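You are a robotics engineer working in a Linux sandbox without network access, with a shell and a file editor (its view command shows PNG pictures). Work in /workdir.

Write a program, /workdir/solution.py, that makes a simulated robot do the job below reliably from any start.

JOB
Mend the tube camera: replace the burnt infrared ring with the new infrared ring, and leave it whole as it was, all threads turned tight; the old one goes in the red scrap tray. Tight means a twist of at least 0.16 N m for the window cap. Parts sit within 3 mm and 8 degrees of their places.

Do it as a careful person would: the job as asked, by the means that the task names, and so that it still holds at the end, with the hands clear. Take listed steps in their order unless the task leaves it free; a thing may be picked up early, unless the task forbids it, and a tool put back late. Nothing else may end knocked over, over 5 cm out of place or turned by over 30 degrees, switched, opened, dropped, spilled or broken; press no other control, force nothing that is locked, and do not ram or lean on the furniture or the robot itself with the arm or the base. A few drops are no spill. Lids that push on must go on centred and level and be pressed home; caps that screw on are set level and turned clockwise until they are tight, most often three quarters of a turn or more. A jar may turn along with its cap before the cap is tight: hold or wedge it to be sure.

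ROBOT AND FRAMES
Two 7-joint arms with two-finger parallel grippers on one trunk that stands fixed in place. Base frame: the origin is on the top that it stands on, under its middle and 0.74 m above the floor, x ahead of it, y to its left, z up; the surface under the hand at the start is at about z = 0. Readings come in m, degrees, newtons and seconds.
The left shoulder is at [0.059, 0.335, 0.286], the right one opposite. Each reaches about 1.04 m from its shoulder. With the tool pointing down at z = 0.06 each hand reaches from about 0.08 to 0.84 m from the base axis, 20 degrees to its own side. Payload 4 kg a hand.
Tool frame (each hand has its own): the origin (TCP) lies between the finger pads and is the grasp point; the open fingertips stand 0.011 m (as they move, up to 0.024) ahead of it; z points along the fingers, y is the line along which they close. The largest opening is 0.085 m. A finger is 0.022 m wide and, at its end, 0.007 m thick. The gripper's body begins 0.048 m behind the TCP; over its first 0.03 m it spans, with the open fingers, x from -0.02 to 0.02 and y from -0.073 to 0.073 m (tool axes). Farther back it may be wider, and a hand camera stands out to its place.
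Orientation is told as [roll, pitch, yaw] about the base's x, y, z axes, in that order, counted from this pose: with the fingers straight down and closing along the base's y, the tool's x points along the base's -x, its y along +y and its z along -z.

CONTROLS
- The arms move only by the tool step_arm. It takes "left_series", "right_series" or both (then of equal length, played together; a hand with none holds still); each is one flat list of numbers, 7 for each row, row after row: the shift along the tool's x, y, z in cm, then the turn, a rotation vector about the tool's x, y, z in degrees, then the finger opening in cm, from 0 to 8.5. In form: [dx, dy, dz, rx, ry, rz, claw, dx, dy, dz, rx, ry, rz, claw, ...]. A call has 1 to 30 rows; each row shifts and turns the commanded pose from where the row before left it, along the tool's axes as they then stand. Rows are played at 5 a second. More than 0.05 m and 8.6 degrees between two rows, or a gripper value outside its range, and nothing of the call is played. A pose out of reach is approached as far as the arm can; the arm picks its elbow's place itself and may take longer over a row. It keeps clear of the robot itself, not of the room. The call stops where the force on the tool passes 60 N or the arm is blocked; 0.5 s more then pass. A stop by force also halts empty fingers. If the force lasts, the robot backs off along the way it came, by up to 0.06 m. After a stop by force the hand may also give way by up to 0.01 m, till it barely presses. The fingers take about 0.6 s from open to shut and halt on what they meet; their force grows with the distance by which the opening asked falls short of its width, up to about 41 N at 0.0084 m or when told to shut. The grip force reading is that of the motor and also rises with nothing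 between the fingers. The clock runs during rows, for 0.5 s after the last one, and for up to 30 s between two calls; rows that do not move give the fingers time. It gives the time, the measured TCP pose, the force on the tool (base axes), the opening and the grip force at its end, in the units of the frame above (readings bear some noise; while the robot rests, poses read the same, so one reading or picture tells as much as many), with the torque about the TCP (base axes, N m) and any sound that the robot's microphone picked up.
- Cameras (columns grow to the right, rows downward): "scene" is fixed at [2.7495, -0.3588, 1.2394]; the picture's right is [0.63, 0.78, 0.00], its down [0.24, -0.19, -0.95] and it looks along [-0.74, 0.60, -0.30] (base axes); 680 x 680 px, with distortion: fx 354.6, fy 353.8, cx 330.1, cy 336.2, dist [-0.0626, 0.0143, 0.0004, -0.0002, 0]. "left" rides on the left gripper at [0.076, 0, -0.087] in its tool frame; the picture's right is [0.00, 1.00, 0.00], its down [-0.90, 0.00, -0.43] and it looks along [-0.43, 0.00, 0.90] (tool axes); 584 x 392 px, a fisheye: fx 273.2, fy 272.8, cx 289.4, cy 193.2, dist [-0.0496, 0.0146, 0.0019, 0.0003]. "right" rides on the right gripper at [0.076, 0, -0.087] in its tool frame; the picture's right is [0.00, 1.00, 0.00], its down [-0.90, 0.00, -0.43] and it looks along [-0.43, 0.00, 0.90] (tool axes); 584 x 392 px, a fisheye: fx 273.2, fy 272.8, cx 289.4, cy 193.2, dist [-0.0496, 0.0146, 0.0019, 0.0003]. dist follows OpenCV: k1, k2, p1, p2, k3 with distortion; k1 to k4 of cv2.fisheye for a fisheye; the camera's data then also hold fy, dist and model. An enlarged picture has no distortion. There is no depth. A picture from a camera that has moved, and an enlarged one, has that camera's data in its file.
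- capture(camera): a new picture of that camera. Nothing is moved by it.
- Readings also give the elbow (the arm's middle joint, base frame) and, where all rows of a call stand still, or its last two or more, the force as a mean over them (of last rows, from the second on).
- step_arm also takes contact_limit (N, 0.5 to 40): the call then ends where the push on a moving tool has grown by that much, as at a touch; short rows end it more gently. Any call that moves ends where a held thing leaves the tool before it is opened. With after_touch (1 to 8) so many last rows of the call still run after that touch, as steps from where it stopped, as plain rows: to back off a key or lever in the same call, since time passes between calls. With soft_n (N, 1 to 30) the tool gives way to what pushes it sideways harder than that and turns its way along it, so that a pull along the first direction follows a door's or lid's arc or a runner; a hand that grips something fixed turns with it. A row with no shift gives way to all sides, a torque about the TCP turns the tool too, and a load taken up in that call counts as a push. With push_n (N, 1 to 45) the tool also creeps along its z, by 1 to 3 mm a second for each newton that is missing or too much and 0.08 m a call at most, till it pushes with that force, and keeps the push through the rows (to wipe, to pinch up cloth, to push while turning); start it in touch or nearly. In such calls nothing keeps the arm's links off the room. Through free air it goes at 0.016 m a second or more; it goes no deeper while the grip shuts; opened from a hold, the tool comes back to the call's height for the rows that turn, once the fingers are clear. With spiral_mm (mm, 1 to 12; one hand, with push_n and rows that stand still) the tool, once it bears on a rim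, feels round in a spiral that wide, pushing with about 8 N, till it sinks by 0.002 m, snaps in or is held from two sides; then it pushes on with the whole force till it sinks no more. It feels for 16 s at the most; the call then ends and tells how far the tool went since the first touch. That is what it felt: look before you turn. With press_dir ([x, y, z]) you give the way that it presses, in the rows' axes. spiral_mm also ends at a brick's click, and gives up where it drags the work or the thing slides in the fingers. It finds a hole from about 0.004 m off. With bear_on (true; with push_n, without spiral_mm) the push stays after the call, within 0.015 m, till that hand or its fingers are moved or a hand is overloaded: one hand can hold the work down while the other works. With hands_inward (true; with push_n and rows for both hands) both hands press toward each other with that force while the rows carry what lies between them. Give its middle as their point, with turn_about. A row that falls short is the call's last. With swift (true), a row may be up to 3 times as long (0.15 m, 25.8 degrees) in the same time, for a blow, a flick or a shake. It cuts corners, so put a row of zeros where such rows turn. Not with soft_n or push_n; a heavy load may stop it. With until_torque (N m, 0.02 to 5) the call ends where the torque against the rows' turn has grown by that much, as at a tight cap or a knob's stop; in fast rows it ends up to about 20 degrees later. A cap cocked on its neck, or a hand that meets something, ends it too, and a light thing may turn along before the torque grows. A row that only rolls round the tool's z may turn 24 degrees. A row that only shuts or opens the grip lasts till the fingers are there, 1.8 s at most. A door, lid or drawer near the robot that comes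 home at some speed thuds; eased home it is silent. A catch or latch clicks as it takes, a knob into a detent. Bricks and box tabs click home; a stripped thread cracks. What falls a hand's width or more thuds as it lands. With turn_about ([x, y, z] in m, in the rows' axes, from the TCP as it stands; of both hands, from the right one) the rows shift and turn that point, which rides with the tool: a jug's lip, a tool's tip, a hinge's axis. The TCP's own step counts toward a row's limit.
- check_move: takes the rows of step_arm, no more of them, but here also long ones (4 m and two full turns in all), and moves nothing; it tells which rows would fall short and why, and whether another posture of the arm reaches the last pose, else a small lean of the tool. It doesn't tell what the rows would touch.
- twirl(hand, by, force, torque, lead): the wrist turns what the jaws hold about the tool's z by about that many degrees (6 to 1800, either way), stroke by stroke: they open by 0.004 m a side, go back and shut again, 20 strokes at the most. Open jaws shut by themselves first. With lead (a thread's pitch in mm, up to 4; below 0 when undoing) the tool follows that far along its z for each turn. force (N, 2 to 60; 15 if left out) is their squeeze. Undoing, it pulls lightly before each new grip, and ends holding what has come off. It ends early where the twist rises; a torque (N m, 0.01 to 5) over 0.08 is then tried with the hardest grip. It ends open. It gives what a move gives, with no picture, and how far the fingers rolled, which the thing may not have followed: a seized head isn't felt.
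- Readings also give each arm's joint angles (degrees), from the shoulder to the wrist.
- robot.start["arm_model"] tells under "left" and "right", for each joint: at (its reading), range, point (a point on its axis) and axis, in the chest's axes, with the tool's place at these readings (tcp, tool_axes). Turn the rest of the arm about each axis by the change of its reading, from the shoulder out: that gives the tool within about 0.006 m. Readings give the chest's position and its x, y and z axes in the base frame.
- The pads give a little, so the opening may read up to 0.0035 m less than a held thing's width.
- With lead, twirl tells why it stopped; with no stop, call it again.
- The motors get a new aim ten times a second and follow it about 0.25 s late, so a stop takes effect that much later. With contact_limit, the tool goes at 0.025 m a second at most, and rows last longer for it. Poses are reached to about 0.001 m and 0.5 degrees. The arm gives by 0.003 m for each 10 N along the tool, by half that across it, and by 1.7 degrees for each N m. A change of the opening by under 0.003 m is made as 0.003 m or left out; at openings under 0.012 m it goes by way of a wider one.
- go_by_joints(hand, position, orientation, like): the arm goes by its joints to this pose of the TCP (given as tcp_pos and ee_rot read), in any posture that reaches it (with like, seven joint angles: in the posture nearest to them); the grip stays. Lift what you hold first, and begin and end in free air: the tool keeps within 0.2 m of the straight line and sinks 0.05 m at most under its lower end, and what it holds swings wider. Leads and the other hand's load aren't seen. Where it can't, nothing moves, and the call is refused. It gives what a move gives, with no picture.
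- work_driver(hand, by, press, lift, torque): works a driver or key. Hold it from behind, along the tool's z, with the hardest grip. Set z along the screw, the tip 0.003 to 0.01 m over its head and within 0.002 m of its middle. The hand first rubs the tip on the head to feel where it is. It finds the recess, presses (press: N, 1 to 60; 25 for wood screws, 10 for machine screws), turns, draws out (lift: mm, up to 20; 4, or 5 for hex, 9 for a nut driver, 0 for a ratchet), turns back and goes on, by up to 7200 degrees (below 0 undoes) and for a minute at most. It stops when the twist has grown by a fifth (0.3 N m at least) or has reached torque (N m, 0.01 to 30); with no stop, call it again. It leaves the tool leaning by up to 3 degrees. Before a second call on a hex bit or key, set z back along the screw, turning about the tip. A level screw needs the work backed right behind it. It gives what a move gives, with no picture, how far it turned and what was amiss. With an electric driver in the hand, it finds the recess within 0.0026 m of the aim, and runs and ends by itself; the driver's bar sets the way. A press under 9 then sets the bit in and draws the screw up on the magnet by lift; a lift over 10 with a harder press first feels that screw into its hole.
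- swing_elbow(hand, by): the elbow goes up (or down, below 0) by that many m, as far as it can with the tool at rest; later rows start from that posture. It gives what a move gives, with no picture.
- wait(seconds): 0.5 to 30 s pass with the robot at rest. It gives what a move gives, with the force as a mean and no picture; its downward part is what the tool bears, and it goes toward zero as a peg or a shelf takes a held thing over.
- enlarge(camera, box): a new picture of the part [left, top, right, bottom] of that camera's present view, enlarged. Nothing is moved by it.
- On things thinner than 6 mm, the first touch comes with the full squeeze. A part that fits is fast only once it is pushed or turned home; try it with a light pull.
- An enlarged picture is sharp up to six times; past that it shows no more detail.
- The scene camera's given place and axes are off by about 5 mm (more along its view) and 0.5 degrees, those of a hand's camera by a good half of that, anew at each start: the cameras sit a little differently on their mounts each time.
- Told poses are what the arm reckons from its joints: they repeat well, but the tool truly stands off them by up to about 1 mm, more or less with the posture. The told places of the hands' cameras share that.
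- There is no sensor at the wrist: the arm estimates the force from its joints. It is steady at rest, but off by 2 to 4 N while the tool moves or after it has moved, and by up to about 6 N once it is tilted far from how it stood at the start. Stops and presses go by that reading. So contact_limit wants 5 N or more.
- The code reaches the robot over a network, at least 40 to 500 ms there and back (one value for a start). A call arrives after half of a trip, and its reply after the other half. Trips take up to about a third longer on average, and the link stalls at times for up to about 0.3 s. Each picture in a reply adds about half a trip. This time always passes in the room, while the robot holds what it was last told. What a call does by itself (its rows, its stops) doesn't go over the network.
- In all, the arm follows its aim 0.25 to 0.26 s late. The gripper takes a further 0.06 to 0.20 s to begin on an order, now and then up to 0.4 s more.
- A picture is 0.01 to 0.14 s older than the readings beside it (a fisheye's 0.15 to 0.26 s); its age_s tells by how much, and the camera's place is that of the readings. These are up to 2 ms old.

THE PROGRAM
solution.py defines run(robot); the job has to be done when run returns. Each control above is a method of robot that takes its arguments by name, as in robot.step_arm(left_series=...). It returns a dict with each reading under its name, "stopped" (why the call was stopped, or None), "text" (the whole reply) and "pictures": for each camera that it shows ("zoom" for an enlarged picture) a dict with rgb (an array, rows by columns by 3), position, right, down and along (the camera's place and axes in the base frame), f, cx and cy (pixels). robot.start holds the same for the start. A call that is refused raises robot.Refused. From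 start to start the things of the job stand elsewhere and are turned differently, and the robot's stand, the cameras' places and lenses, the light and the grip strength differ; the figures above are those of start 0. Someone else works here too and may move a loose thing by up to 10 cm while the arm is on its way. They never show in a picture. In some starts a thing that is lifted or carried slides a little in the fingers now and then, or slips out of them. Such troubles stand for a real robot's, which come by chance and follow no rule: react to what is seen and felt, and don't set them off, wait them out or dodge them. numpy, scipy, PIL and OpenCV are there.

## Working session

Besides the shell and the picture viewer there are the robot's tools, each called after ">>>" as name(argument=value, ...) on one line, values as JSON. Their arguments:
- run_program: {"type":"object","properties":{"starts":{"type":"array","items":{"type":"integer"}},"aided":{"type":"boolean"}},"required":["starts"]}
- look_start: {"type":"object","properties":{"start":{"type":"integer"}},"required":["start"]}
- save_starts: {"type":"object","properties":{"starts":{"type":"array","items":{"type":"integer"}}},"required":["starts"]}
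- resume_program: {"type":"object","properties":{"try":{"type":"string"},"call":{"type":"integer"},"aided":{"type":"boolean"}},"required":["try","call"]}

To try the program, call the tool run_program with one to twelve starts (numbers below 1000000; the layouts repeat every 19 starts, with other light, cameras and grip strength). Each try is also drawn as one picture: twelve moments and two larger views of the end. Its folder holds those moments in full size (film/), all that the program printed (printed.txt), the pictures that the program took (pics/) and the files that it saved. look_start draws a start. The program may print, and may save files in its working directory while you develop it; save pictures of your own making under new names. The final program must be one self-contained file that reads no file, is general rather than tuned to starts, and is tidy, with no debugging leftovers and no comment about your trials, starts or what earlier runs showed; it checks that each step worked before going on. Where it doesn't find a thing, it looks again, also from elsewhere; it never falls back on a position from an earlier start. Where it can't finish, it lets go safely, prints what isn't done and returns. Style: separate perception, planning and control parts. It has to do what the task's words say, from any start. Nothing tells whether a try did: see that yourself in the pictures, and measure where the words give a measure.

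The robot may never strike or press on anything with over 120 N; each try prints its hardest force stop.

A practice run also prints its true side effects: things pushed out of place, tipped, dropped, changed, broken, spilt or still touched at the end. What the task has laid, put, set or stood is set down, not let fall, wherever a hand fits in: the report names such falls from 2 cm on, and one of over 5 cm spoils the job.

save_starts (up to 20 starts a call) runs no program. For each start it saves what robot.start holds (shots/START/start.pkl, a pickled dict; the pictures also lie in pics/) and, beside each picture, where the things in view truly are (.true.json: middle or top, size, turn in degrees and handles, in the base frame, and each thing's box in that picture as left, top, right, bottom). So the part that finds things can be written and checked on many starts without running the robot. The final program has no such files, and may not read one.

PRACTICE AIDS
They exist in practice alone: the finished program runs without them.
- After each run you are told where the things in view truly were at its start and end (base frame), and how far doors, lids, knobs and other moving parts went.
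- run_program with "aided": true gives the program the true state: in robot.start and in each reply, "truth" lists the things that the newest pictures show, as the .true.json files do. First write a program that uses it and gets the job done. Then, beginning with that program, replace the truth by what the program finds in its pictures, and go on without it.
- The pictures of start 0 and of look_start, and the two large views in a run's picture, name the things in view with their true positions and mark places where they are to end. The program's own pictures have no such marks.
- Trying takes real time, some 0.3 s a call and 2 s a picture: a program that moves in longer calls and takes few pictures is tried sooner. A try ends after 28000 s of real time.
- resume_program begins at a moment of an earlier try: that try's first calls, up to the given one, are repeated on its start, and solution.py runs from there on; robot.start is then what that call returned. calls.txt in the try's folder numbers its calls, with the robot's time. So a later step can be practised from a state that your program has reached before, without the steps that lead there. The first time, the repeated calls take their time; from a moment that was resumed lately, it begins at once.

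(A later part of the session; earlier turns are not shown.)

View /workdir/pics/v3816.png

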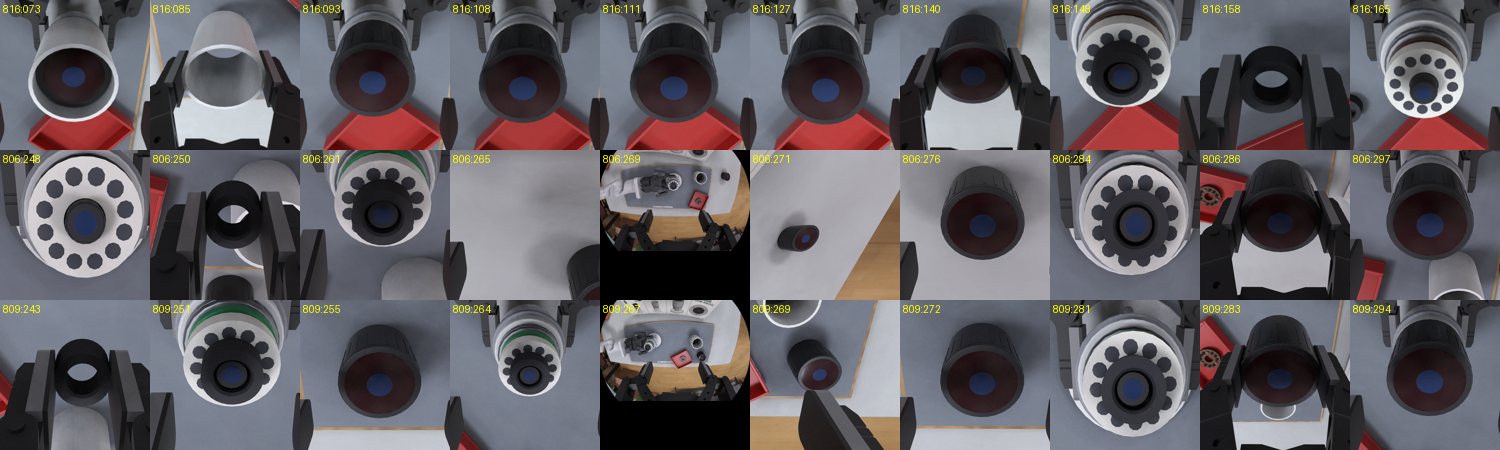

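```bash
cd /workdir && cmp solution.py final_v2.py && wc -l src/*.py && cat src/e_job.py
```

```text
   94 src/a_head.py
  285 src/b_perc.py
  189 src/c_plan.py
  189 src/d_ctrl.py
  551 src/e_job.py
 1308 total


# =============================================================================
# The job
# =============================================================================

TRIES = 5
LOOK_HEIGHT = 45 * MM       # of the TCP over a part that is looked at
CAP_TORQUE = 0.28           # N m
# So far over its seat a part has gone in, and cannot miss that seat any more.
STARTED = {NEW_RING: 10 * MM, DIFFUSER: 10 * MM, COLLAR: 5.8 * MM, CAP: THREAD_LENGTH + 3 * MM, SHADE: 3 * MM}
NUDGES = np.vstack([np.zeros(3), MM * heading(np.array([0, 180, 90, 270]))])        # for a part that does not go in


class Job:
    def __init__(self, robot):
        self.worker, self.holder = Worker(robot), Holder(robot)
        self.worker.partner, self.holder.partner = self.holder, self.worker
        self.eye = Eye(self.worker)
        shoulder = np.add(robot.start["chest position"], robot.start["arm_model"]["left"]["point"][1])
        self.scene = Scene(shoulder)
        self.tube_home = None       # where the tube camera stood, if it had to be brought nearer
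        self.lamp_angle = 0.0       # of the lamps in the tube camera
        self.yaws = {}              # at which loose parts were set down

    def steps(self):
        return [("find the tube camera, the new ring and the tray", self.survey),
                ("take hold of the tube camera", self.hold_tube),
                ("bring the tube camera within reach", lambda: self.bring_within(PULL_REACHES[0])),
                ("measure the tube camera", self.calibrate),
                ("take off the sun shade", lambda: self.remove(SHADE)),
                ("unscrew the window cap", lambda: self.remove(CAP)),
                ("take off the lens collar", lambda: self.remove(COLLAR)),
                ("take off the lamp diffuser", lambda: self.remove(DIFFUSER)),
                ("lay the burnt ring in the scrap tray", self.scrap_old_ring),
                ("fit the new ring", lambda: self.install(NEW_RING)),
                ("fit the lamp diffuser", lambda: self.install(DIFFUSER)),
                ("fit the lens collar", lambda: self.install(COLLAR)),
                ("screw the window cap tight", lambda: self.install(CAP)),
                ("press on the sun shade", lambda: self.install(SHADE)),
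                ("leave the tube camera in its place", self.leave_tube)]

    # ---- getting about and finding things -----------------------------------

    def fly(self, position, yaw, opening=None):
        """Take the working hand to a pose, over whatever stands near the way. Returns whether it got there."""
        worker = self.worker
        height = self.scene.safe_height(worker.aim, position) + worker.droop
        if worker.aim[2] < height - 5 * MM:
            worker.glide(at_height(worker.aim, height))
        worker.opening = worker.opening if opening is None else opening
        worker.go(at_height(position, max(height, position[2])), yaw)
        return height < position[2] + MM or not worker.feel(position, step=5 * MM)

    def views(self):
        """Wide pictures of the bench, from one viewpoint after another."""
        for position, yaw in VIEWPOINTS:
            self.fly(self.scene.nearest_in_reach(np.array(position)), yaw, None if self.worker.load else FULL_OPENING)
            yield self.eye.wide()

    def spot_part(self, view, part, z):
        """Where a wide picture shows a part, as confirmed by an enlarged one; or None."""
        others = [foot for other, foot in self.scene.loose.items() if other is not part]
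        for foot in likely_places(view, part, z, others):
            fix = self.eye.measure(part, foot, 10 * MM, 8 * MM)
            if fix and abs(fix.foot[2] - z) < 20 * MM:
                return fix.foot
        return None

    def spot_tube(self, view):
        shade = self.spot_part(view, SHADE, BOARD_TOP + SHADE.seat)
        return None if shade is None else at_height(shade, BOARD_TOP)

    def survey(self):
        scene = self.scene
        self.holder.get_ready()
        self.worker.get_ready()
        ring = None
        for count, view in enumerate(self.views(), 1):
            scene.bare |= bare_ground(view)
            scene.tray = find_tray(view, 0.3) or scene.tray
            scene.tube = self.spot_tube(view) if scene.tube is None else scene.tube
            ring = self.spot_part(view, NEW_RING, BOARD_TOP) if ring is None else ring
            if count >= 2 and scene.tray and scene.tube is not None and ring is not None:
                scene.loose[NEW_RING] = ring
                return
        raise Trouble("not all of them are in sight")

    def search(self, part):
        """Find a loose part that is not where it was thought to be."""
        for view in self.views():
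            foot = self.spot_part(view, part, BOARD_TOP / 2)
            if foot is not None:
                self.scene.loose[part] = foot
                return
        raise Trouble(f"the {part.name} is nowhere to be seen")

    # ---- the tube camera's body ---------------------------------------------

    def tube_has_moved(self):
        """Look at the tube camera again and note its place."""
        scene, before = self.scene, self.scene.tube
        fix = self.eye.measure(SHADE, scene.seat(SHADE), 12 * MM, 8 * MM)
        if fix:
            scene.tube = at_height(fix.foot, before[2])
        else:
            scene.tube = next((tube for tube in map(self.spot_tube, self.views()) if tube is not None), None)
        if scene.tube is None:
            raise Trouble("the tube camera is nowhere to be seen")
        return fix is None or gap(scene.tube, before) > 8 * MM

    def watch_tube(self):
        self.fly(self.scene.nearest_in_reach(self.scene.tube + np.array([-0.03, 0.04, 0.24])), 180.0)

    def grip_body(self):
        """One approach of the holding hand, watched from above. Returns whether it holds the body."""
        scene, holder = self.scene, self.holder
        self.watch_tube()
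        self.tube_has_moved()
        holder.glide(holder.place_for(scene.tube, 0.16, 0.11), sideways())
        if self.tube_has_moved():
            return False
        for back, up in ((0.075, 5 * MM), (0.0, 0.0)):
            if holder.feel(holder.place_for(scene.tube, back, up), step=5 * MM) or self.tube_has_moved():
                holder.withdraw()
                return False
        scene.tube_held = holder.clasp()
        if not scene.tube_held:
            holder.withdraw()
        return scene.tube_held

    def hold_tube(self):
        if not any(self.grip_body() for _ in range(TRIES)):
            raise Trouble("the right hand did not get hold of its body")

    def skim_tube(self, spot):
        """Carry the tube camera low over the bench, stand it down, and let it settle in a new grip."""
        scene, holder = self.scene, self.holder
        low = np.array(scene.part_obstacles() + scene.tray_obstacles())
        near = gap_to_way(low, scene.tube, spot) < low[:, 2] + TUBE.radius + 5 * MM
        lift = np.max(low[near, 3], initial=BOARD_TOP) + 8 * MM - scene.tube[2]
        start, holder.load = holder.position, TUBE
        holder.move(start + lift * UP, step=4 * MM)
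        holder.move(start + at_height(spot - scene.tube, lift), step=0.012, contact_limit=2 * TOUCH_FORCE)
        for _ in range(TRIES):
            if holder.position[2] > start[2] + 2 * MM:
                holder.feel(at_height(holder.aim, start[2] - 4 * MM))
        scene.tube = at_height(scene.tube + holder.position - start, BOARD_TOP)
        holder.regrip()

    def settle_tube(self):
        """Make sure that the tube camera stands on the bench after a pull at it."""
        if not self.holder.regrip():
            raise Trouble("the tube camera has left the right hand")

    def carry_tube(self, spot):
        scene = self.scene
        for _ in range(TRIES):
            self.watch_tube()
            try:
                self.skim_tube(spot)
                self.watch_tube()
                moved = self.tube_has_moved()
            except Slipped:
                moved = True
            if moved or not self.holder.holds():
                self.holder.withdraw()
                scene.tube_held = False
                self.hold_tube()
            if gap(scene.tube, spot) < 12 * MM:
                return
        raise Trouble("the tube camera could not be carried")

    def bring_within(self, reach):
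        """Bring the tube camera that near to the working arm's shoulder. Returns whether it had to be moved."""
        scene = self.scene
        spot = scene.tube if gap(scene.tube, scene.shoulder) <= reach else scene.tube_spot(reach - 15 * MM)
        if gap(spot, scene.tube) < 15 * MM:
            return False
        self.tube_home = scene.tube if self.tube_home is None else self.tube_home
        self.carry_tube(spot)
        return True

    def calibrate(self):
        """Find the true axis and height of the tube camera, and with them the error of the camera's mount.

        That error cancels between looks from opposite sides; the height is felt with the fingertips.
        """
        scene = self.scene
        feet = []
        for yaw in (WORK_YAW + 180, WORK_YAW):
            self.fly(scene.seat(SHADE) + (SHADE.height + LOOK_HEIGHT) * UP, yaw, FULL_OPENING)
            fix = self.eye.measure(SHADE, scene.seat(SHADE), 12 * MM, 8 * MM)
            if fix is None:
                raise Trouble("the sun shade's rim does not show")
            feet.append(fix.foot)
        scene.tube = np.mean(feet, axis=0) - SHADE.seat * UP
        foot = at_height(scene.tube, self.feel_top(SHADE) - SHADE.height)
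        self.eye.mount_error += downward(WORK_YAW).T @ (foot - at_height(feet[1], np.mean(feet, axis=0)[2]))
        scene.tube = foot - SHADE.seat * UP

    def feel_top(self, part):
        """The height at which the fingertips touch the top of a part on the tube camera."""
        worker = self.worker
        opening = max(2 * part.radius - 10 * MM, 16 * MM)
        top = self.scene.seat(part) + (part.height + fingertip_reach(opening)) * UP
        self.fly(at_height(top, max(worker.aim[2], top[2] + 12 * MM)), worker.yaw, opening)
        if not worker.feel(top - 10 * MM * UP):
            raise Trouble(f"the fingertips did not meet the {part.name}")
        return worker.position[2] - fingertip_reach(opening)

    def find_axis(self):
        """Note where the tube camera's axis now is, by its topmost round mark."""
        scene = self.scene
        mark = CAP if CAP in scene.built_in else LENS
        fix = self.eye.measure(mark, scene.seat(mark), 8 * MM, 0.0)
        if fix:
            scene.tube = at_height(fix.foot, scene.tube[2])
        return fix is not None

    def leave_tube(self):
        if self.tube_home is not None:
            self.carry_tube(self.tube_home)
        self.fly(self.scene.nearest_in_reach(self.scene.tube + np.array([-0.08, 0.15, 0.27])), WORK_YAW, FULL_OPENING)
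        self.holder.withdraw()
        self.scene.tube_held = False

    # ---- taking and setting down parts --------------------------------------

    def grasp(self, part, foot, on_ground=False):
        """Come down round a part and shut the fingers. Returns whether they hold it."""
        worker = self.worker
        worker.glide(at_height(foot, worker.aim[2]))
        if on_ground and part.bite < 5 * MM:
            tips = foot + fingertip_reach(worker.opening) * UP
            if not worker.feel(tips - 10 * MM * UP) or worker.position[2] > tips[2] + 4 * MM:
                return False
            worker.move(foot + (worker.position[2] - tips[2] + hang(part)) * UP)
        elif worker.feel(foot + hang(part) * UP):
            return False
        worker.grip(2 * part.radius - part.squeeze)
        if worker.holds() and -5 * MM < worker.width - 2 * part.radius < 2 * MM:
            worker.load = part
            return True
        worker.release(wide_opening(part))
        return False

    def pick_up(self, part):
        """Take a loose part, wherever it now is."""
        scene, worker = self.scene, self.worker
        bumps = []
        for _ in range(2 * TRIES):
            if part not in scene.loose:
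                self.search(part)
            place = scene.loose[part]
            yaw = scene.best_yaw(part, place, self.yaws.get(part, WORK_YAW), bumps)
            self.fly(place + (part.height + LOOK_HEIGHT) * UP, yaw, wide_opening(part))
            fix = self.eye.measure(part, place, 12 * MM, 6 * MM)
            if fix is None:
                del scene.loose[part]
                continue
            scene.loose[part] = fix.foot
            if gap(fix.foot, place) > 8 * MM:
                continue
            if self.grasp(part, fix.foot, on_ground=True):
                del scene.loose[part]
                worker.glide(worker.aim + 15 * MM * UP, step=8 * MM)
                return
            bumps += [(*(place + sign * worker.opening / 2 * heading(yaw + 90))[:2], 5 * MM, place[2] + 0.02)
                      for sign in (-1, 1)]
        raise Trouble(f"the {part.name} could not be picked up")

    def measure_held(self, part):
        """Where the held part really hangs, or None."""
        guess = self.worker.position - hang(part) * UP
        fix = self.eye.measure(part, guess, 6 * MM, 9 * MM, handled=True)
        if fix and fix.support > 0.7:
            return fix
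        return self.eye.measure(part, guess, 13 * MM, 15 * MM, handled=True)

    def set_down(self, part, spot, yaw, levels):
        """Lower the held part till it stands, and let go if that is at one of the levels. Returns whether it did."""
        worker = self.worker
        if not self.fly(at_height(spot, max(levels) + hang(part) + 25 * MM), yaw):
            return False
        held = self.measure_held(part)
        offset = held.foot - worker.position if held else -hang(part) * UP
        offset[2] = min(offset[2], -fingertip_reach(worker.width))      # the fingertips may touch down first
        touched = worker.feel(at_height(worker.aim, min(levels) - offset[2] - 10 * MM))
        foot = worker.position + offset
        if not touched or foot[2] > max(levels) + 5 * MM:
            return False
        worker.release(wide_opening(part) - 4 * MM)
        worker.glide(at_height(worker.aim, foot[2] + part.height + LOOK_HEIGHT), step=0.02)
        self.scene.loose[part], self.yaws[part] = foot, yaw
        return True

    def park(self, part):
        scene = self.scene
        for _ in range(TRIES):
            spot = scene.parking_spot(part)
            if self.set_down(part, spot, scene.best_yaw(part, spot, WORK_YAW), (0.0, BOARD_TOP)):
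                return
            scene.mark(spot, 0.04, False)
        raise Trouble(f"the {part.name} could not be set down")

    # ---- taking the tube camera apart ---------------------------------------

    def inspect(self, part):
        """Look at the tube camera from close above. Returns the part's place on it, or None."""
        scene = self.scene
        top = max(scene.tube_top(), scene.seat(part)[2] + part.height)
        self.fly(at_height(scene.tube, top + LOOK_HEIGHT), WORK_YAW, wide_opening(part))
        fix = self.eye.measure(part, scene.seat(part) + 3 * MM * UP, 8 * MM, 8 * MM)
        if fix is None or fix.foot[2] < scene.seat(part)[2] - 5 * MM:
            return None
        scene.tube = at_height(fix.foot, scene.tube[2])
        return fix

    def pull_shade(self):
        """Pull at the shade while the other hand bears down on the body. Returns whether it came loose."""
        worker, holder = self.worker, self.holder
        fix = self.inspect(SHADE)
        if fix is None:
            return False
        worker.glide(worker.aim, self.scene.pulling_axes())
        if not self.grasp(SHADE, fix.foot):
            return False
        start, rest, idle = worker.aim, holder.aim, worker.force[2]
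        limit = worker.position[2] - holder.position[2] + 7 * MM
        worker.load = None

        def loose():
            return worker.position[2] - holder.position[2] > limit

        for _ in range(7):
            if loose() or worker.move(worker.aim + 4 * MM * UP, step=2 * MM) or loose():
                break
            holder.move(rest - GIVE * max(idle - worker.force[2] - 3, 0.0) * UP, step=4 * MM)
        came_loose = loose()
        worker.move(start + (4 * MM if came_loose else 0.0) * UP, step=3 * MM)
        holder.move(rest, step=4 * MM)
        worker.release(wide_opening(SHADE))
        self.settle_tube()
        return came_loose

    def loosen_shade(self):
        """Get the shade out of its catch and leave it loose on the tube camera."""
        for reach in PULL_REACHES:
            if self.bring_within(reach):
                self.calibrate()
            if self.pull_shade():
                return
        raise Trouble("it does not come out of its catch")

    def unscrew_cap(self, torque):
        """Turn the cap back till it is off its thread or stands against that torque, and end holding it."""
        for _ in range(TRIES):
            if self.worker.twirl(-1080, force=30, torque=torque):
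                break
        self.worker.grip(2 * CAP.radius - CAP.squeeze)

    def take_off(self, part):
        """Take the topmost part off the tube camera."""
        scene, worker = self.scene, self.worker
        for attempt in range(TRIES):
            if part is SHADE:
                self.loosen_shade()
            fix = self.inspect(part)
            if fix is None or not self.grasp(part, fix.foot):
                continue
            if part is OLD_RING:
                self.lamp_angle = fix.lamp_angle
            if part is CAP:
                self.unscrew_cap(0.5 + 0.25 * attempt)
            start = worker.aim
            scene.built_in.remove(part)
            if not worker.move(at_height(start, scene.tube_top() + hang(part) + 10 * MM), step=5 * MM,
                               contact_limit=2 * TOUCH_FORCE):
                return
            scene.built_in.append(part)
            worker.feel(start)
            worker.release(wide_opening(part))
            self.settle_tube()
        raise Trouble(f"the {part.name} could not be taken off")

    def take(self, part):
        """Get a part into the fingers, from the tube camera or from the bench."""
        if part in self.scene.built_in:
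            self.take_off(part)
        elif self.worker.load is None:
            self.pick_up(part)

    def find_slipped(self, part):
        """A part that slipped has fallen back on the tube camera, or lies somewhere on the bench."""
        scene = self.scene
        if part not in scene.built_in:
            scene.built_in.append(part)
        if self.inspect(part) is None:
            scene.built_in.remove(part)
            self.search(part)

    def remove(self, part):
        for _ in range(TRIES):
            try:
                self.take_off(part)
                self.park(part)
            except Slipped:
                self.find_slipped(part)
            if part in self.scene.loose:
                return
        raise Trouble(f"the {part.name} keeps slipping")

    def look_at_tray(self):
        """Note where the tray is, as seen from straight above."""
        scene = self.scene
        for _ in range(TRIES):
            before = scene.tray.middle
            self.fly(scene.nearest_in_reach(at_height(before + 0.04 * heading(WORK_YAW), 0.16)), WORK_YAW)
            tray = find_tray(self.eye.wide(), 0.2)
            scene.tray = tray or next(filter(None, (find_tray(view, 0.3) for view in self.views())), scene.tray)
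            if tray and gap(tray.middle, before) < 0.025:
                return
        raise Trouble("the scrap tray is nowhere to be seen")

    def lay_in_tray(self):
        scene = self.scene
        for _ in range(TRIES):
            self.look_at_tray()
            spot = at_height(scene.tray.middle, BOARD_TOP + 4 * MM)
            yaw = scene.best_yaw(OLD_RING, spot, WORK_YAW + wrap(scene.tray.turn, 180))
            if self.set_down(OLD_RING, spot, yaw, (4 * MM, spot[2])):
                return
        raise Trouble("the burnt ring could not be laid in the tray")

    def scrap_old_ring(self):
        scene = self.scene
        for _ in range(TRIES):
            try:
                self.take(OLD_RING)
                self.lay_in_tray()
            except Slipped:
                self.find_slipped(OLD_RING)
                continue
            if self.eye.measure(OLD_RING, scene.loose[OLD_RING], 12 * MM, 6 * MM, handled=True) is None:
                self.search(OLD_RING)
            self.look_at_tray()
            if scene.in_tray(scene.loose[OLD_RING]):
                return
        raise Trouble("the burnt ring does not lie in the tray")

    # ---- building it up again -----------------------------------------------

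    def slide_on(self, part):
        """Line the held part up with the tube camera and lower it till it bears. Returns whether it went in."""
        scene, worker = self.scene, self.worker
        beside = at_height(scene.tube + 0.06 * heading(WORK_YAW), scene.tube_top() + hang(part) + 17 * MM)
        self.fly(beside, WORK_YAW)
        if not self.find_axis():
            return False
        held = self.measure_held(part)
        if held is None:
            return False
        grip = worker.measured_axes.T @ (held.foot - worker.position)
        turn = wrap(self.lamp_angle - held.lamp_angle, 360 / LAMP_COUNT) if part.lamps else 0.0
        upright = Rotation.from_rotvec(np.cross(held.axis, UP)).as_matrix()
        axes = Rotation.from_euler("z", turn, degrees=True).as_matrix() @ upright @ downward(WORK_YAW)
        over = at_height(scene.tube, scene.tube_top() + 8 * MM) - axes @ grip
        seated = scene.seat(part) - axes @ grip
        worker.glide(at_height(over, max(over[2], worker.aim[2])), axes)
        for nudge in NUDGES:
            if nudge.any():
                worker.move(over + nudge)
            worker.feel(seated + nudge - 2 * MM * UP)
            if worker.position[2] < seated[2] + STARTED[part]:
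                return True
            worker.move(over, step=8 * MM)
        return False

    def tighten_cap(self):
        """Returns whether the cap came tight."""
        for _ in range(TRIES):
            stopped = self.worker.twirl(1500, force=20, torque=CAP_TORQUE)
            if stopped and "torque asked" in stopped:
                return True
        return False

    def press_shade(self, snaps):
        """Press the held shade down, harder and harder. Returns whether more than so many snaps were heard."""
        for force in (25, 35, 45):
            self.worker.push(force)
            if self.worker.snaps > snaps:
                return True
        return False

    def fit(self, part):
        """Put the held part on the tube camera, make it fast and check it. Returns whether all of that worked."""
        scene, worker = self.scene, self.worker
        snaps = worker.snaps
        if not self.slide_on(part):
            self.park(part)         # for a fresh grip
            return False
        worker.load = None
        scene.built_in.append(part)
        fast = self.tighten_cap() if part is CAP else self.press_shade(snaps) if part is SHADE else True
        worker.release(wide_opening(part))
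        fix = self.inspect(part) or self.inspect(part)
        if fix is None:
            raise Slipped(f"the {part.name} does not show on its seat")
        return fast and abs(fix.foot[2] - scene.seat(part)[2]) < 2.2 * MM

    def install(self, part):
        for _ in range(TRIES):
            try:
                self.take(part)
                if self.fit(part):
                    return
            except Slipped:
                self.find_slipped(part)
        raise Trouble(f"the {part.name} does not go on")

    # ---- giving up ----------------------------------------------------------

    def let_go(self):
        """Set down what the working hand holds, and take both hands away."""
        worker = self.worker
        try:
            if worker.load:
                self.park(worker.load)
            worker.release(min(worker.width + 16 * MM, FULL_OPENING))
            worker.move(self.scene.nearest_in_reach(at_height(worker.aim, max(worker.aim[2], 0.22))))
        finally:
            if self.scene.tube_held:
                self.holder.withdraw()


def run(robot):
    job = Job(robot)
    steps = job.steps()
    for number, (name, step) in enumerate(steps):
        try:
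            step()
        except (Trouble, robot.Refused) as trouble:
            print(f"Could not {name}: {trouble}.")
            print("Not done: " + "; ".join(name for name, _ in steps[number:]) + ".")
            try:
                job.let_go()
            except (Trouble, robot.Refused) as second:
                print(f"The hands could not be cleared: {second}.")
            return
    print("The tube camera is mended and the burnt ring lies in the scrap tray.")
```

```bash
cd /workdir && cat src/a_head.py src/c_plan.py && cat build.sh dev/ed.py
```

```text
"""Mend the tube camera.

The right hand holds the camera's body from the side. The left hand takes off
the sun shade, the window cap, the lens collar and the lamp diffuser, lays the
burnt infrared ring in the scrap tray, and builds the camera up again round the
new ring. Lengths are in metres and angles in degrees, in the base frame.
"""
from dataclasses import dataclass

import cv2
import numpy as np
from scipy.optimize import least_squares
from scipy.spatial.transform import Rotation

MM = 0.001
UP = np.array([0.0, 0.0, 1.0])


# =============================================================================
# The things of the job
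# =============================================================================

@dataclass(frozen=True)
class Part:
    """A round part that stands on its foot. Its place is the middle of that foot."""
    name: str
    radius: float
    height: float
    seat: float            # its foot over the tube camera's foot, when built in
    circles: tuple         # edges that show: (radius, height, "all", "near" or "far" half)
    face: tuple            # (radius, height) of a circle on which it has its tint
    tint: str
    bite: float = 0.0      # the fingertips over its foot, when it is held
    squeeze: float = 0.0   # by how much the opening asked falls short of its width
    lamps: bool = False    # it bears the circle of lamps or of their windows


RING_CIRCLES = ((20.5 * MM, 8 * MM, "all"), (7.5 * MM, 8 * MM, "all"))
SHADE = Part("sun shade", 29.5 * MM, 64 * MM, 70 * MM,
             ((29.5 * MM, 64 * MM, "all"), (26.8 * MM, 64 * MM, "all")),
             (28.2 * MM, 64 * MM), "light", 39 * MM, 12 * MM)
CAP = Part("window cap", 26 * MM, 43 * MM, 80 * MM,
           ((22 * MM, 43 * MM, "all"), (8.15 * MM, 43 * MM, "all"), (26 * MM, 42 * MM, "far")),
           (23.5 * MM, 43 * MM), "dark", 18 * MM, 7 * MM)
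COLLAR = Part("lens collar", 12.5 * MM, 11 * MM, 108 * MM,
              ((12.5 * MM, 11 * MM, "all"), (12.5 * MM, 0.0, "near"), (8.5 * MM, 11 * MM, "far")),
              (10.5 * MM, 11 * MM), "dark", 2.5 * MM, 4 * MM)
DIFFUSER = Part("lamp diffuser", 20.5 * MM, 9 * MM, 99 * MM,
                ((20.5 * MM, 9 * MM, "all"), (7.5 * MM, 9 * MM, "all")),
                (19.3 * MM, 9 * MM), "light", 2 * MM, 6 * MM, True)
OLD_RING = Part("burnt infrared ring", 20.5 * MM, 11 * MM, 88 * MM, RING_CIRCLES,
                (9.5 * MM, 8 * MM), "brown", 2 * MM, 6 * MM, True)
NEW_RING = Part("new infrared ring", 20.5 * MM, 11 * MM, 88 * MM, RING_CIRCLES,
                (9.5 * MM, 8 * MM), "green", 2 * MM, 6 * MM, True)
LENS = Part("lens", 6.6 * MM, 0.0, 116 * MM, ((4.1 * MM, 0.0, "all"),), (2.5 * MM, 0.0), "any")
TUBE = Part("tube camera", 43 * MM, 134 * MM, 0.0, (), (), "any")

BODY_WIDTH = 51 * MM        # of the tube camera, where it is held
BODY_GRIP_HEIGHT = 47 * MM
THREAD_PITCH = 1.5 * MM
THREAD_LENGTH = 4.5 * MM
BOARD_TOP = 9 * MM          # things stand on the job board, or on the table at 0
TRAY_SIZE = (0.10, 0.11)
TRAY_HEIGHT = 22 * MM
LAMP_RADIUS = 15 * MM
LAMP_COUNT = 12


class Trouble(Exception):
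    """A step did not work out."""


class Slipped(Trouble):
    """The part that was carried has left the fingers."""


def heading(degrees):
    """Level unit vectors at these angles from the base's x."""
    a = np.radians(degrees)
    return np.stack([np.cos(a), np.sin(a), np.zeros_like(a)], axis=-1)


def at_height(point, z):
    return np.array([point[0], point[1], z])


def gap(a, b):
    """Level distance between points."""
    return np.linalg.norm(np.asarray(a)[..., :2] - np.asarray(b)[..., :2], axis=-1)


def wrap(angle, period=360.0):
    return (angle + period / 2) % period - period / 2



# =============================================================================
# Planning
# =============================================================================

FULL_OPENING = 85 * MM
WORK_YAW = 90.0             # at the tube camera: the hand's camera looks past the holding hand
YAWS = np.arange(-30.0, 291.0, 10.0)
WRIST_HEIGHT = 0.31         # over the TCP, with the fingers down
WRIST_REACH = 0.725         # from the shoulder
PARKING_REACH = 0.675
PULL_REACHES = (0.635, 0.59, 0.55)      # from the shoulder: the nearer, the harder the arm can pull
SPOTS = np.array([(x, y, BOARD_TOP) for x in TABLE_XS[130::6] for y in TABLE_YS[::6]])
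VIEWPOINTS = (((0.47, 0.05, 0.30), 0.0), ((0.58, 0.08, 0.28), 180.0), ((0.55, 0.27, 0.28), 180.0),
              ((0.52, 0.20, 0.26), 270.0), ((0.50, -0.06, 0.26), 180.0), ((0.46, 0.0, 0.26), 90.0))


def fingertip_reach(opening):
    """How far the fingertips stand ahead of the TCP; they swing forward as they shut."""
    swing = np.sqrt(57.1 ** 2 - (37.6 - (FULL_OPENING - opening) / MM / 2) ** 2) - 43
    return (11 + 0.922 * swing) * MM


def hang(part):
    """How far a held part's foot is under the TCP."""
    return part.bite + fingertip_reach(2 * part.radius)


def wide_opening(part):
    return min(2 * part.radius + 16 * MM, FULL_OPENING)


def downward(yaw):
    """The tool's axes with the fingers straight down."""
    return np.column_stack([-heading(yaw), heading(yaw + 90), -UP])


def sideways():
    """The tool's axes for holding the body: fingers along the base's y and a little down, camera on top."""
    fingers = np.array([0.0, np.cos(np.radians(8)), -np.sin(np.radians(8))])
    closing = np.array([1.0, 0.0, 0.0])
    return np.column_stack([np.cross(closing, fingers), closing, fingers])


def hand_discs(opening):
    """A downward hand as upright cylinders: rows of tool x, tool y, radius, lower end over the TCP."""
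    finger = [(opening / 2 + 0.005, 0.0125, -fingertip_reach(opening)), (opening / 2 + 0.016, 0.019, -0.005),
              (0.052, 0.022, 0.03)]
    return np.array([(0.0, sign * y, radius, low) for sign in (-1, 1) for y, radius, low in finger]
                    + [(0.0, 0.0, 0.03, 0.048), (0.0, 0.0, 0.048, 0.075), (0.085, 0.0, 0.028, 0.065),
                       (0.06, 0.0, 0.05, 0.12), (-0.05, 0.0, 0.025, 0.09)])


def clearance(tcp, yaw, opening, obstacles):
    """The least level gap between a downward hand and obstacles: rows of x, y, radius, top."""
    discs = hand_discs(opening)
    places = tcp + discs[:, :2] @ downward(yaw)[:, :2].T
    gaps = gap(places[:, None], obstacles[None]) - discs[:, 2:3] - obstacles[:, 2]
    return np.min(gaps, where=obstacles[:, 3] + 4 * MM > tcp[2] + discs[:, 3:4], initial=1.0)


def spare_room(places, radius, obstacles):
    """For each place: the least level gap between a circle round it and the obstacles."""
    obstacles = np.array(obstacles)
    return (gap(places[:, None], obstacles[None]) - obstacles[:, 2] - radius).min(axis=1)


def on_map(cells, places):
    """What a map of the bench holds at these places."""
    i, j = np.rint((places[:, :2] - (TABLE_XS[0], TABLE_YS[0])) / MM).astype(int).T
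    return cells[np.clip(i, 0, len(TABLE_XS) - 1), np.clip(j, 0, len(TABLE_YS) - 1)]


def gap_to_way(points, start, end):
    """Level distance of points from the straight way between two places."""
    way = (end - start)[:2]
    share = np.clip((points[:, :2] - start[:2]) @ way / max(way @ way, 1e-9), 0, 1)
    return gap(points, start[:2] + share[:, None] * way)


class Scene:
    """What is known of the bench, and the choices that follow from it."""

    def __init__(self, shoulder):
        self.shoulder = shoulder
        self.tube = None                    # the middle of its foot
        self.tube_held = False
        self.built_in = [OLD_RING, DIFFUSER, COLLAR, CAP, SHADE]
        self.loose = {}                     # part: the middle of its foot
        self.tray = None
        self.bare = np.zeros((len(TABLE_XS), len(TABLE_YS)), bool)

    def seat(self, part):
        return self.tube + part.seat * UP

    def tube_top(self):
        return self.tube[2] + max(part.seat + part.height for part in [LENS, *self.built_in])

    def tube_obstacles(self):
        """The tube camera and the hand that holds it."""
        if self.tube is None:
            return []
        x, y, z = self.tube
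        rows = [(x, y, TUBE.radius, z + 0.01), (x, y, SHADE.radius, self.tube_top())]
        if self.tube_held:
            rows += [(x + aside, y - back, radius, z + top) for aside, back, radius, top in (
                (-0.035, 0.0, 0.02, 0.065), (0.035, 0.0, 0.02, 0.065), (-0.05, 0.04, 0.028, 0.075),
                (0.05, 0.04, 0.028, 0.075), (0.0, 0.105, 0.035, 0.16), (0.0, 0.11, 0.06, 0.11),
                (0.0, 0.19, 0.06, 0.15), (0.0, 0.28, 0.07, 0.18))]
        return rows

    def part_obstacles(self, but=None):
        return [(*foot[:2], part.radius, foot[2] + part.height) for part, foot in self.loose.items() if part is not but]

    def tray_obstacles(self):
        if self.tray is None:
            return []
        shares = np.linspace(-0.5, 0.5, 9)
        rim = [(a, b) for a in shares for b in shares if 0.5 in (abs(a), abs(b))]
        sides = heading(self.tray.turn + np.array([90, 0])) * np.array(TRAY_SIZE)[:, None]
        return [(x, y, 2 * MM, z) for x, y, z in self.tray.middle + np.array(rim) @ sides]

    def obstacles(self, but=None):
        """Everything that a hand has to keep clear of, with the leaflet at the near end of the bench."""
        leaflet = [(TABLE_XS[0], y, 0.03, 0.1) for y in np.arange(-0.36, 0.37, 0.04)]
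        return np.array(self.tube_obstacles() + self.part_obstacles(but) + self.tray_obstacles() + leaflet)

    def in_reach(self, tcp):
        return np.linalg.norm(tcp + WRIST_HEIGHT * UP - self.shoulder, axis=-1) <= WRIST_REACH

    def nearest_in_reach(self, tcp):
        inward = at_height(self.shoulder - tcp, 0.0) / gap(self.shoulder, tcp)
        return next(point for point in tcp + np.arange(0, 0.5, 0.005)[:, None] * inward if self.in_reach(point))

    def safe_height(self, start, end):
        """The height over which fingers and load pass clear of everything between two places."""
        obstacles = np.array(self.tube_obstacles()).reshape(-1, 4)
        near = gap_to_way(obstacles, start, end) < obstacles[:, 2] + 0.06
        loose_top = BOARD_TOP + (TUBE.height if self.tube is None else SHADE.height)
        return np.max(obstacles[near, 3], initial=loose_top) + 12 * MM

    def best_yaw(self, part, foot, preferred, bumps=()):
        """The yaw nearest to the preferred one at which the open hand has room round a part."""
        obstacles = np.vstack([self.obstacles(but=part), *bumps])
        tcp = foot + hang(part) * UP
        return max(YAWS, key=lambda yaw: min(clearance(tcp, yaw, wide_opening(part), obstacles), 15 * MM)
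                   - 3 * MM * abs(yaw - preferred) / 180)

    def pulling_axes(self):
        """The tool's axes for pulling at the shade: leaning back spares the shoulder of a stretched arm."""
        x, y, _ = self.tube - self.shoulder
        lean = Rotation.from_euler("y", np.interp(np.hypot(x, y), (0.52, 0.62), (0.0, 30.0)), degrees=True)
        return downward(np.degrees(np.arctan2(y, x)) + 180) @ lean.as_matrix()

    def mark(self, spot, radius, bare):
        x, y = np.meshgrid(TABLE_XS, TABLE_YS, indexing="ij")
        self.bare[np.hypot(x - spot[0], y - spot[1]) < radius] = bare

    def parking_spot(self, part):
        """The nearest place on bare, even ground that leaves room for the hand, away from the holding arm."""
        room = cv2.distanceTransform(np.pad(self.bare, 1).astype(np.uint8), cv2.DIST_L2, 5)[1:-1, 1:-1] * MM
        spots = SPOTS[(on_map(room, SPOTS) > part.radius + 8 * MM) & (gap(SPOTS, self.shoulder) < PARKING_REACH)]
        if len(spots) == 0:
            raise Trouble(f"there is no free place for the {part.name}")
        things, rim = self.part_obstacles(but=part) + self.tube_obstacles(), self.tray_obstacles()
        wanted = [0.055 if max(top, part.height) > 0.04 else 0.035 for *_, top in things] + [0.035] * len(rim)
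        spare = np.minimum(spare_room(spots, part.radius + np.array(wanted), things + rim),
                           spots[:, 1] - self.tube[1] + 0.03)
        return spots[np.argmax(20 * np.minimum(spare, 0) - gap(spots, self.tube))]

    def tube_spot(self, reach):
        """A place for the tube camera, as near to that reach as a short and clear way over even ground leads."""
        self.mark(self.tube, TUBE.radius + 12 * MM, True)
        evenness = cv2.blur(self.bare.astype(np.float32), (76, 76))
        spots = SPOTS[gap(SPOTS, self.tube) < 0.18]
        low = self.part_obstacles() + self.tray_obstacles()
        clear = spare_room(spots, 0.08, self.part_obstacles() + [(*self.tray.middle[:2], 0.04, 0.0)]) > 0
        for share in (0.25, 0.5, 0.75, 1.0):
            way = self.tube + share * (spots - self.tube)
            clear &= on_map(evenness, way) > 0.8
            for back, radius in ((0.0, TUBE.radius + 8 * MM), (0.06, 0.07), (0.12, 0.06), (0.2, 0.06)):
                clear &= spare_room(way - back * heading(90), radius, low) > 0
        spots = np.vstack([spots[clear], self.tube])
        return spots[np.argmin(8 * np.maximum(gap(spots, self.shoulder), reach) + gap(spots, self.tube))]

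    def in_tray(self, point):
        inside = np.abs(heading(self.tray.turn + np.array([90, 0])) @ (point - self.tray.middle))
        return bool(np.all(inside < np.array(TRAY_SIZE) / 2 - OLD_RING.radius / 2))
#!/bin/sh
cd /workdir; cat src/a_head.py src/b_perc.py src/c_plan.py src/d_ctrl.py src/e_job.py > solution.py
for p in "$@"; do cat dev/$p.py >> solution.py; done
python3 -m py_compile solution.py && wc -l solution.py
def sub(path, old, new):
    s=open(path).read(); assert s.count(old)==1, (path, s.count(old), old[:60]); open(path,'w').write(s.replace(old,new))
def between(path, start, end, new):
    s=open(path).read(); assert s.count(start)==1,(start,s.count(start)); a=s.index(start); b=s.index(end,a); open(path,'w').write(s[:a]+new+s[b:])
A,B,C,D,J=['src/%s.py'%n for n in('a_head','b_perc','c_plan','d_ctrl','e_job')]
```

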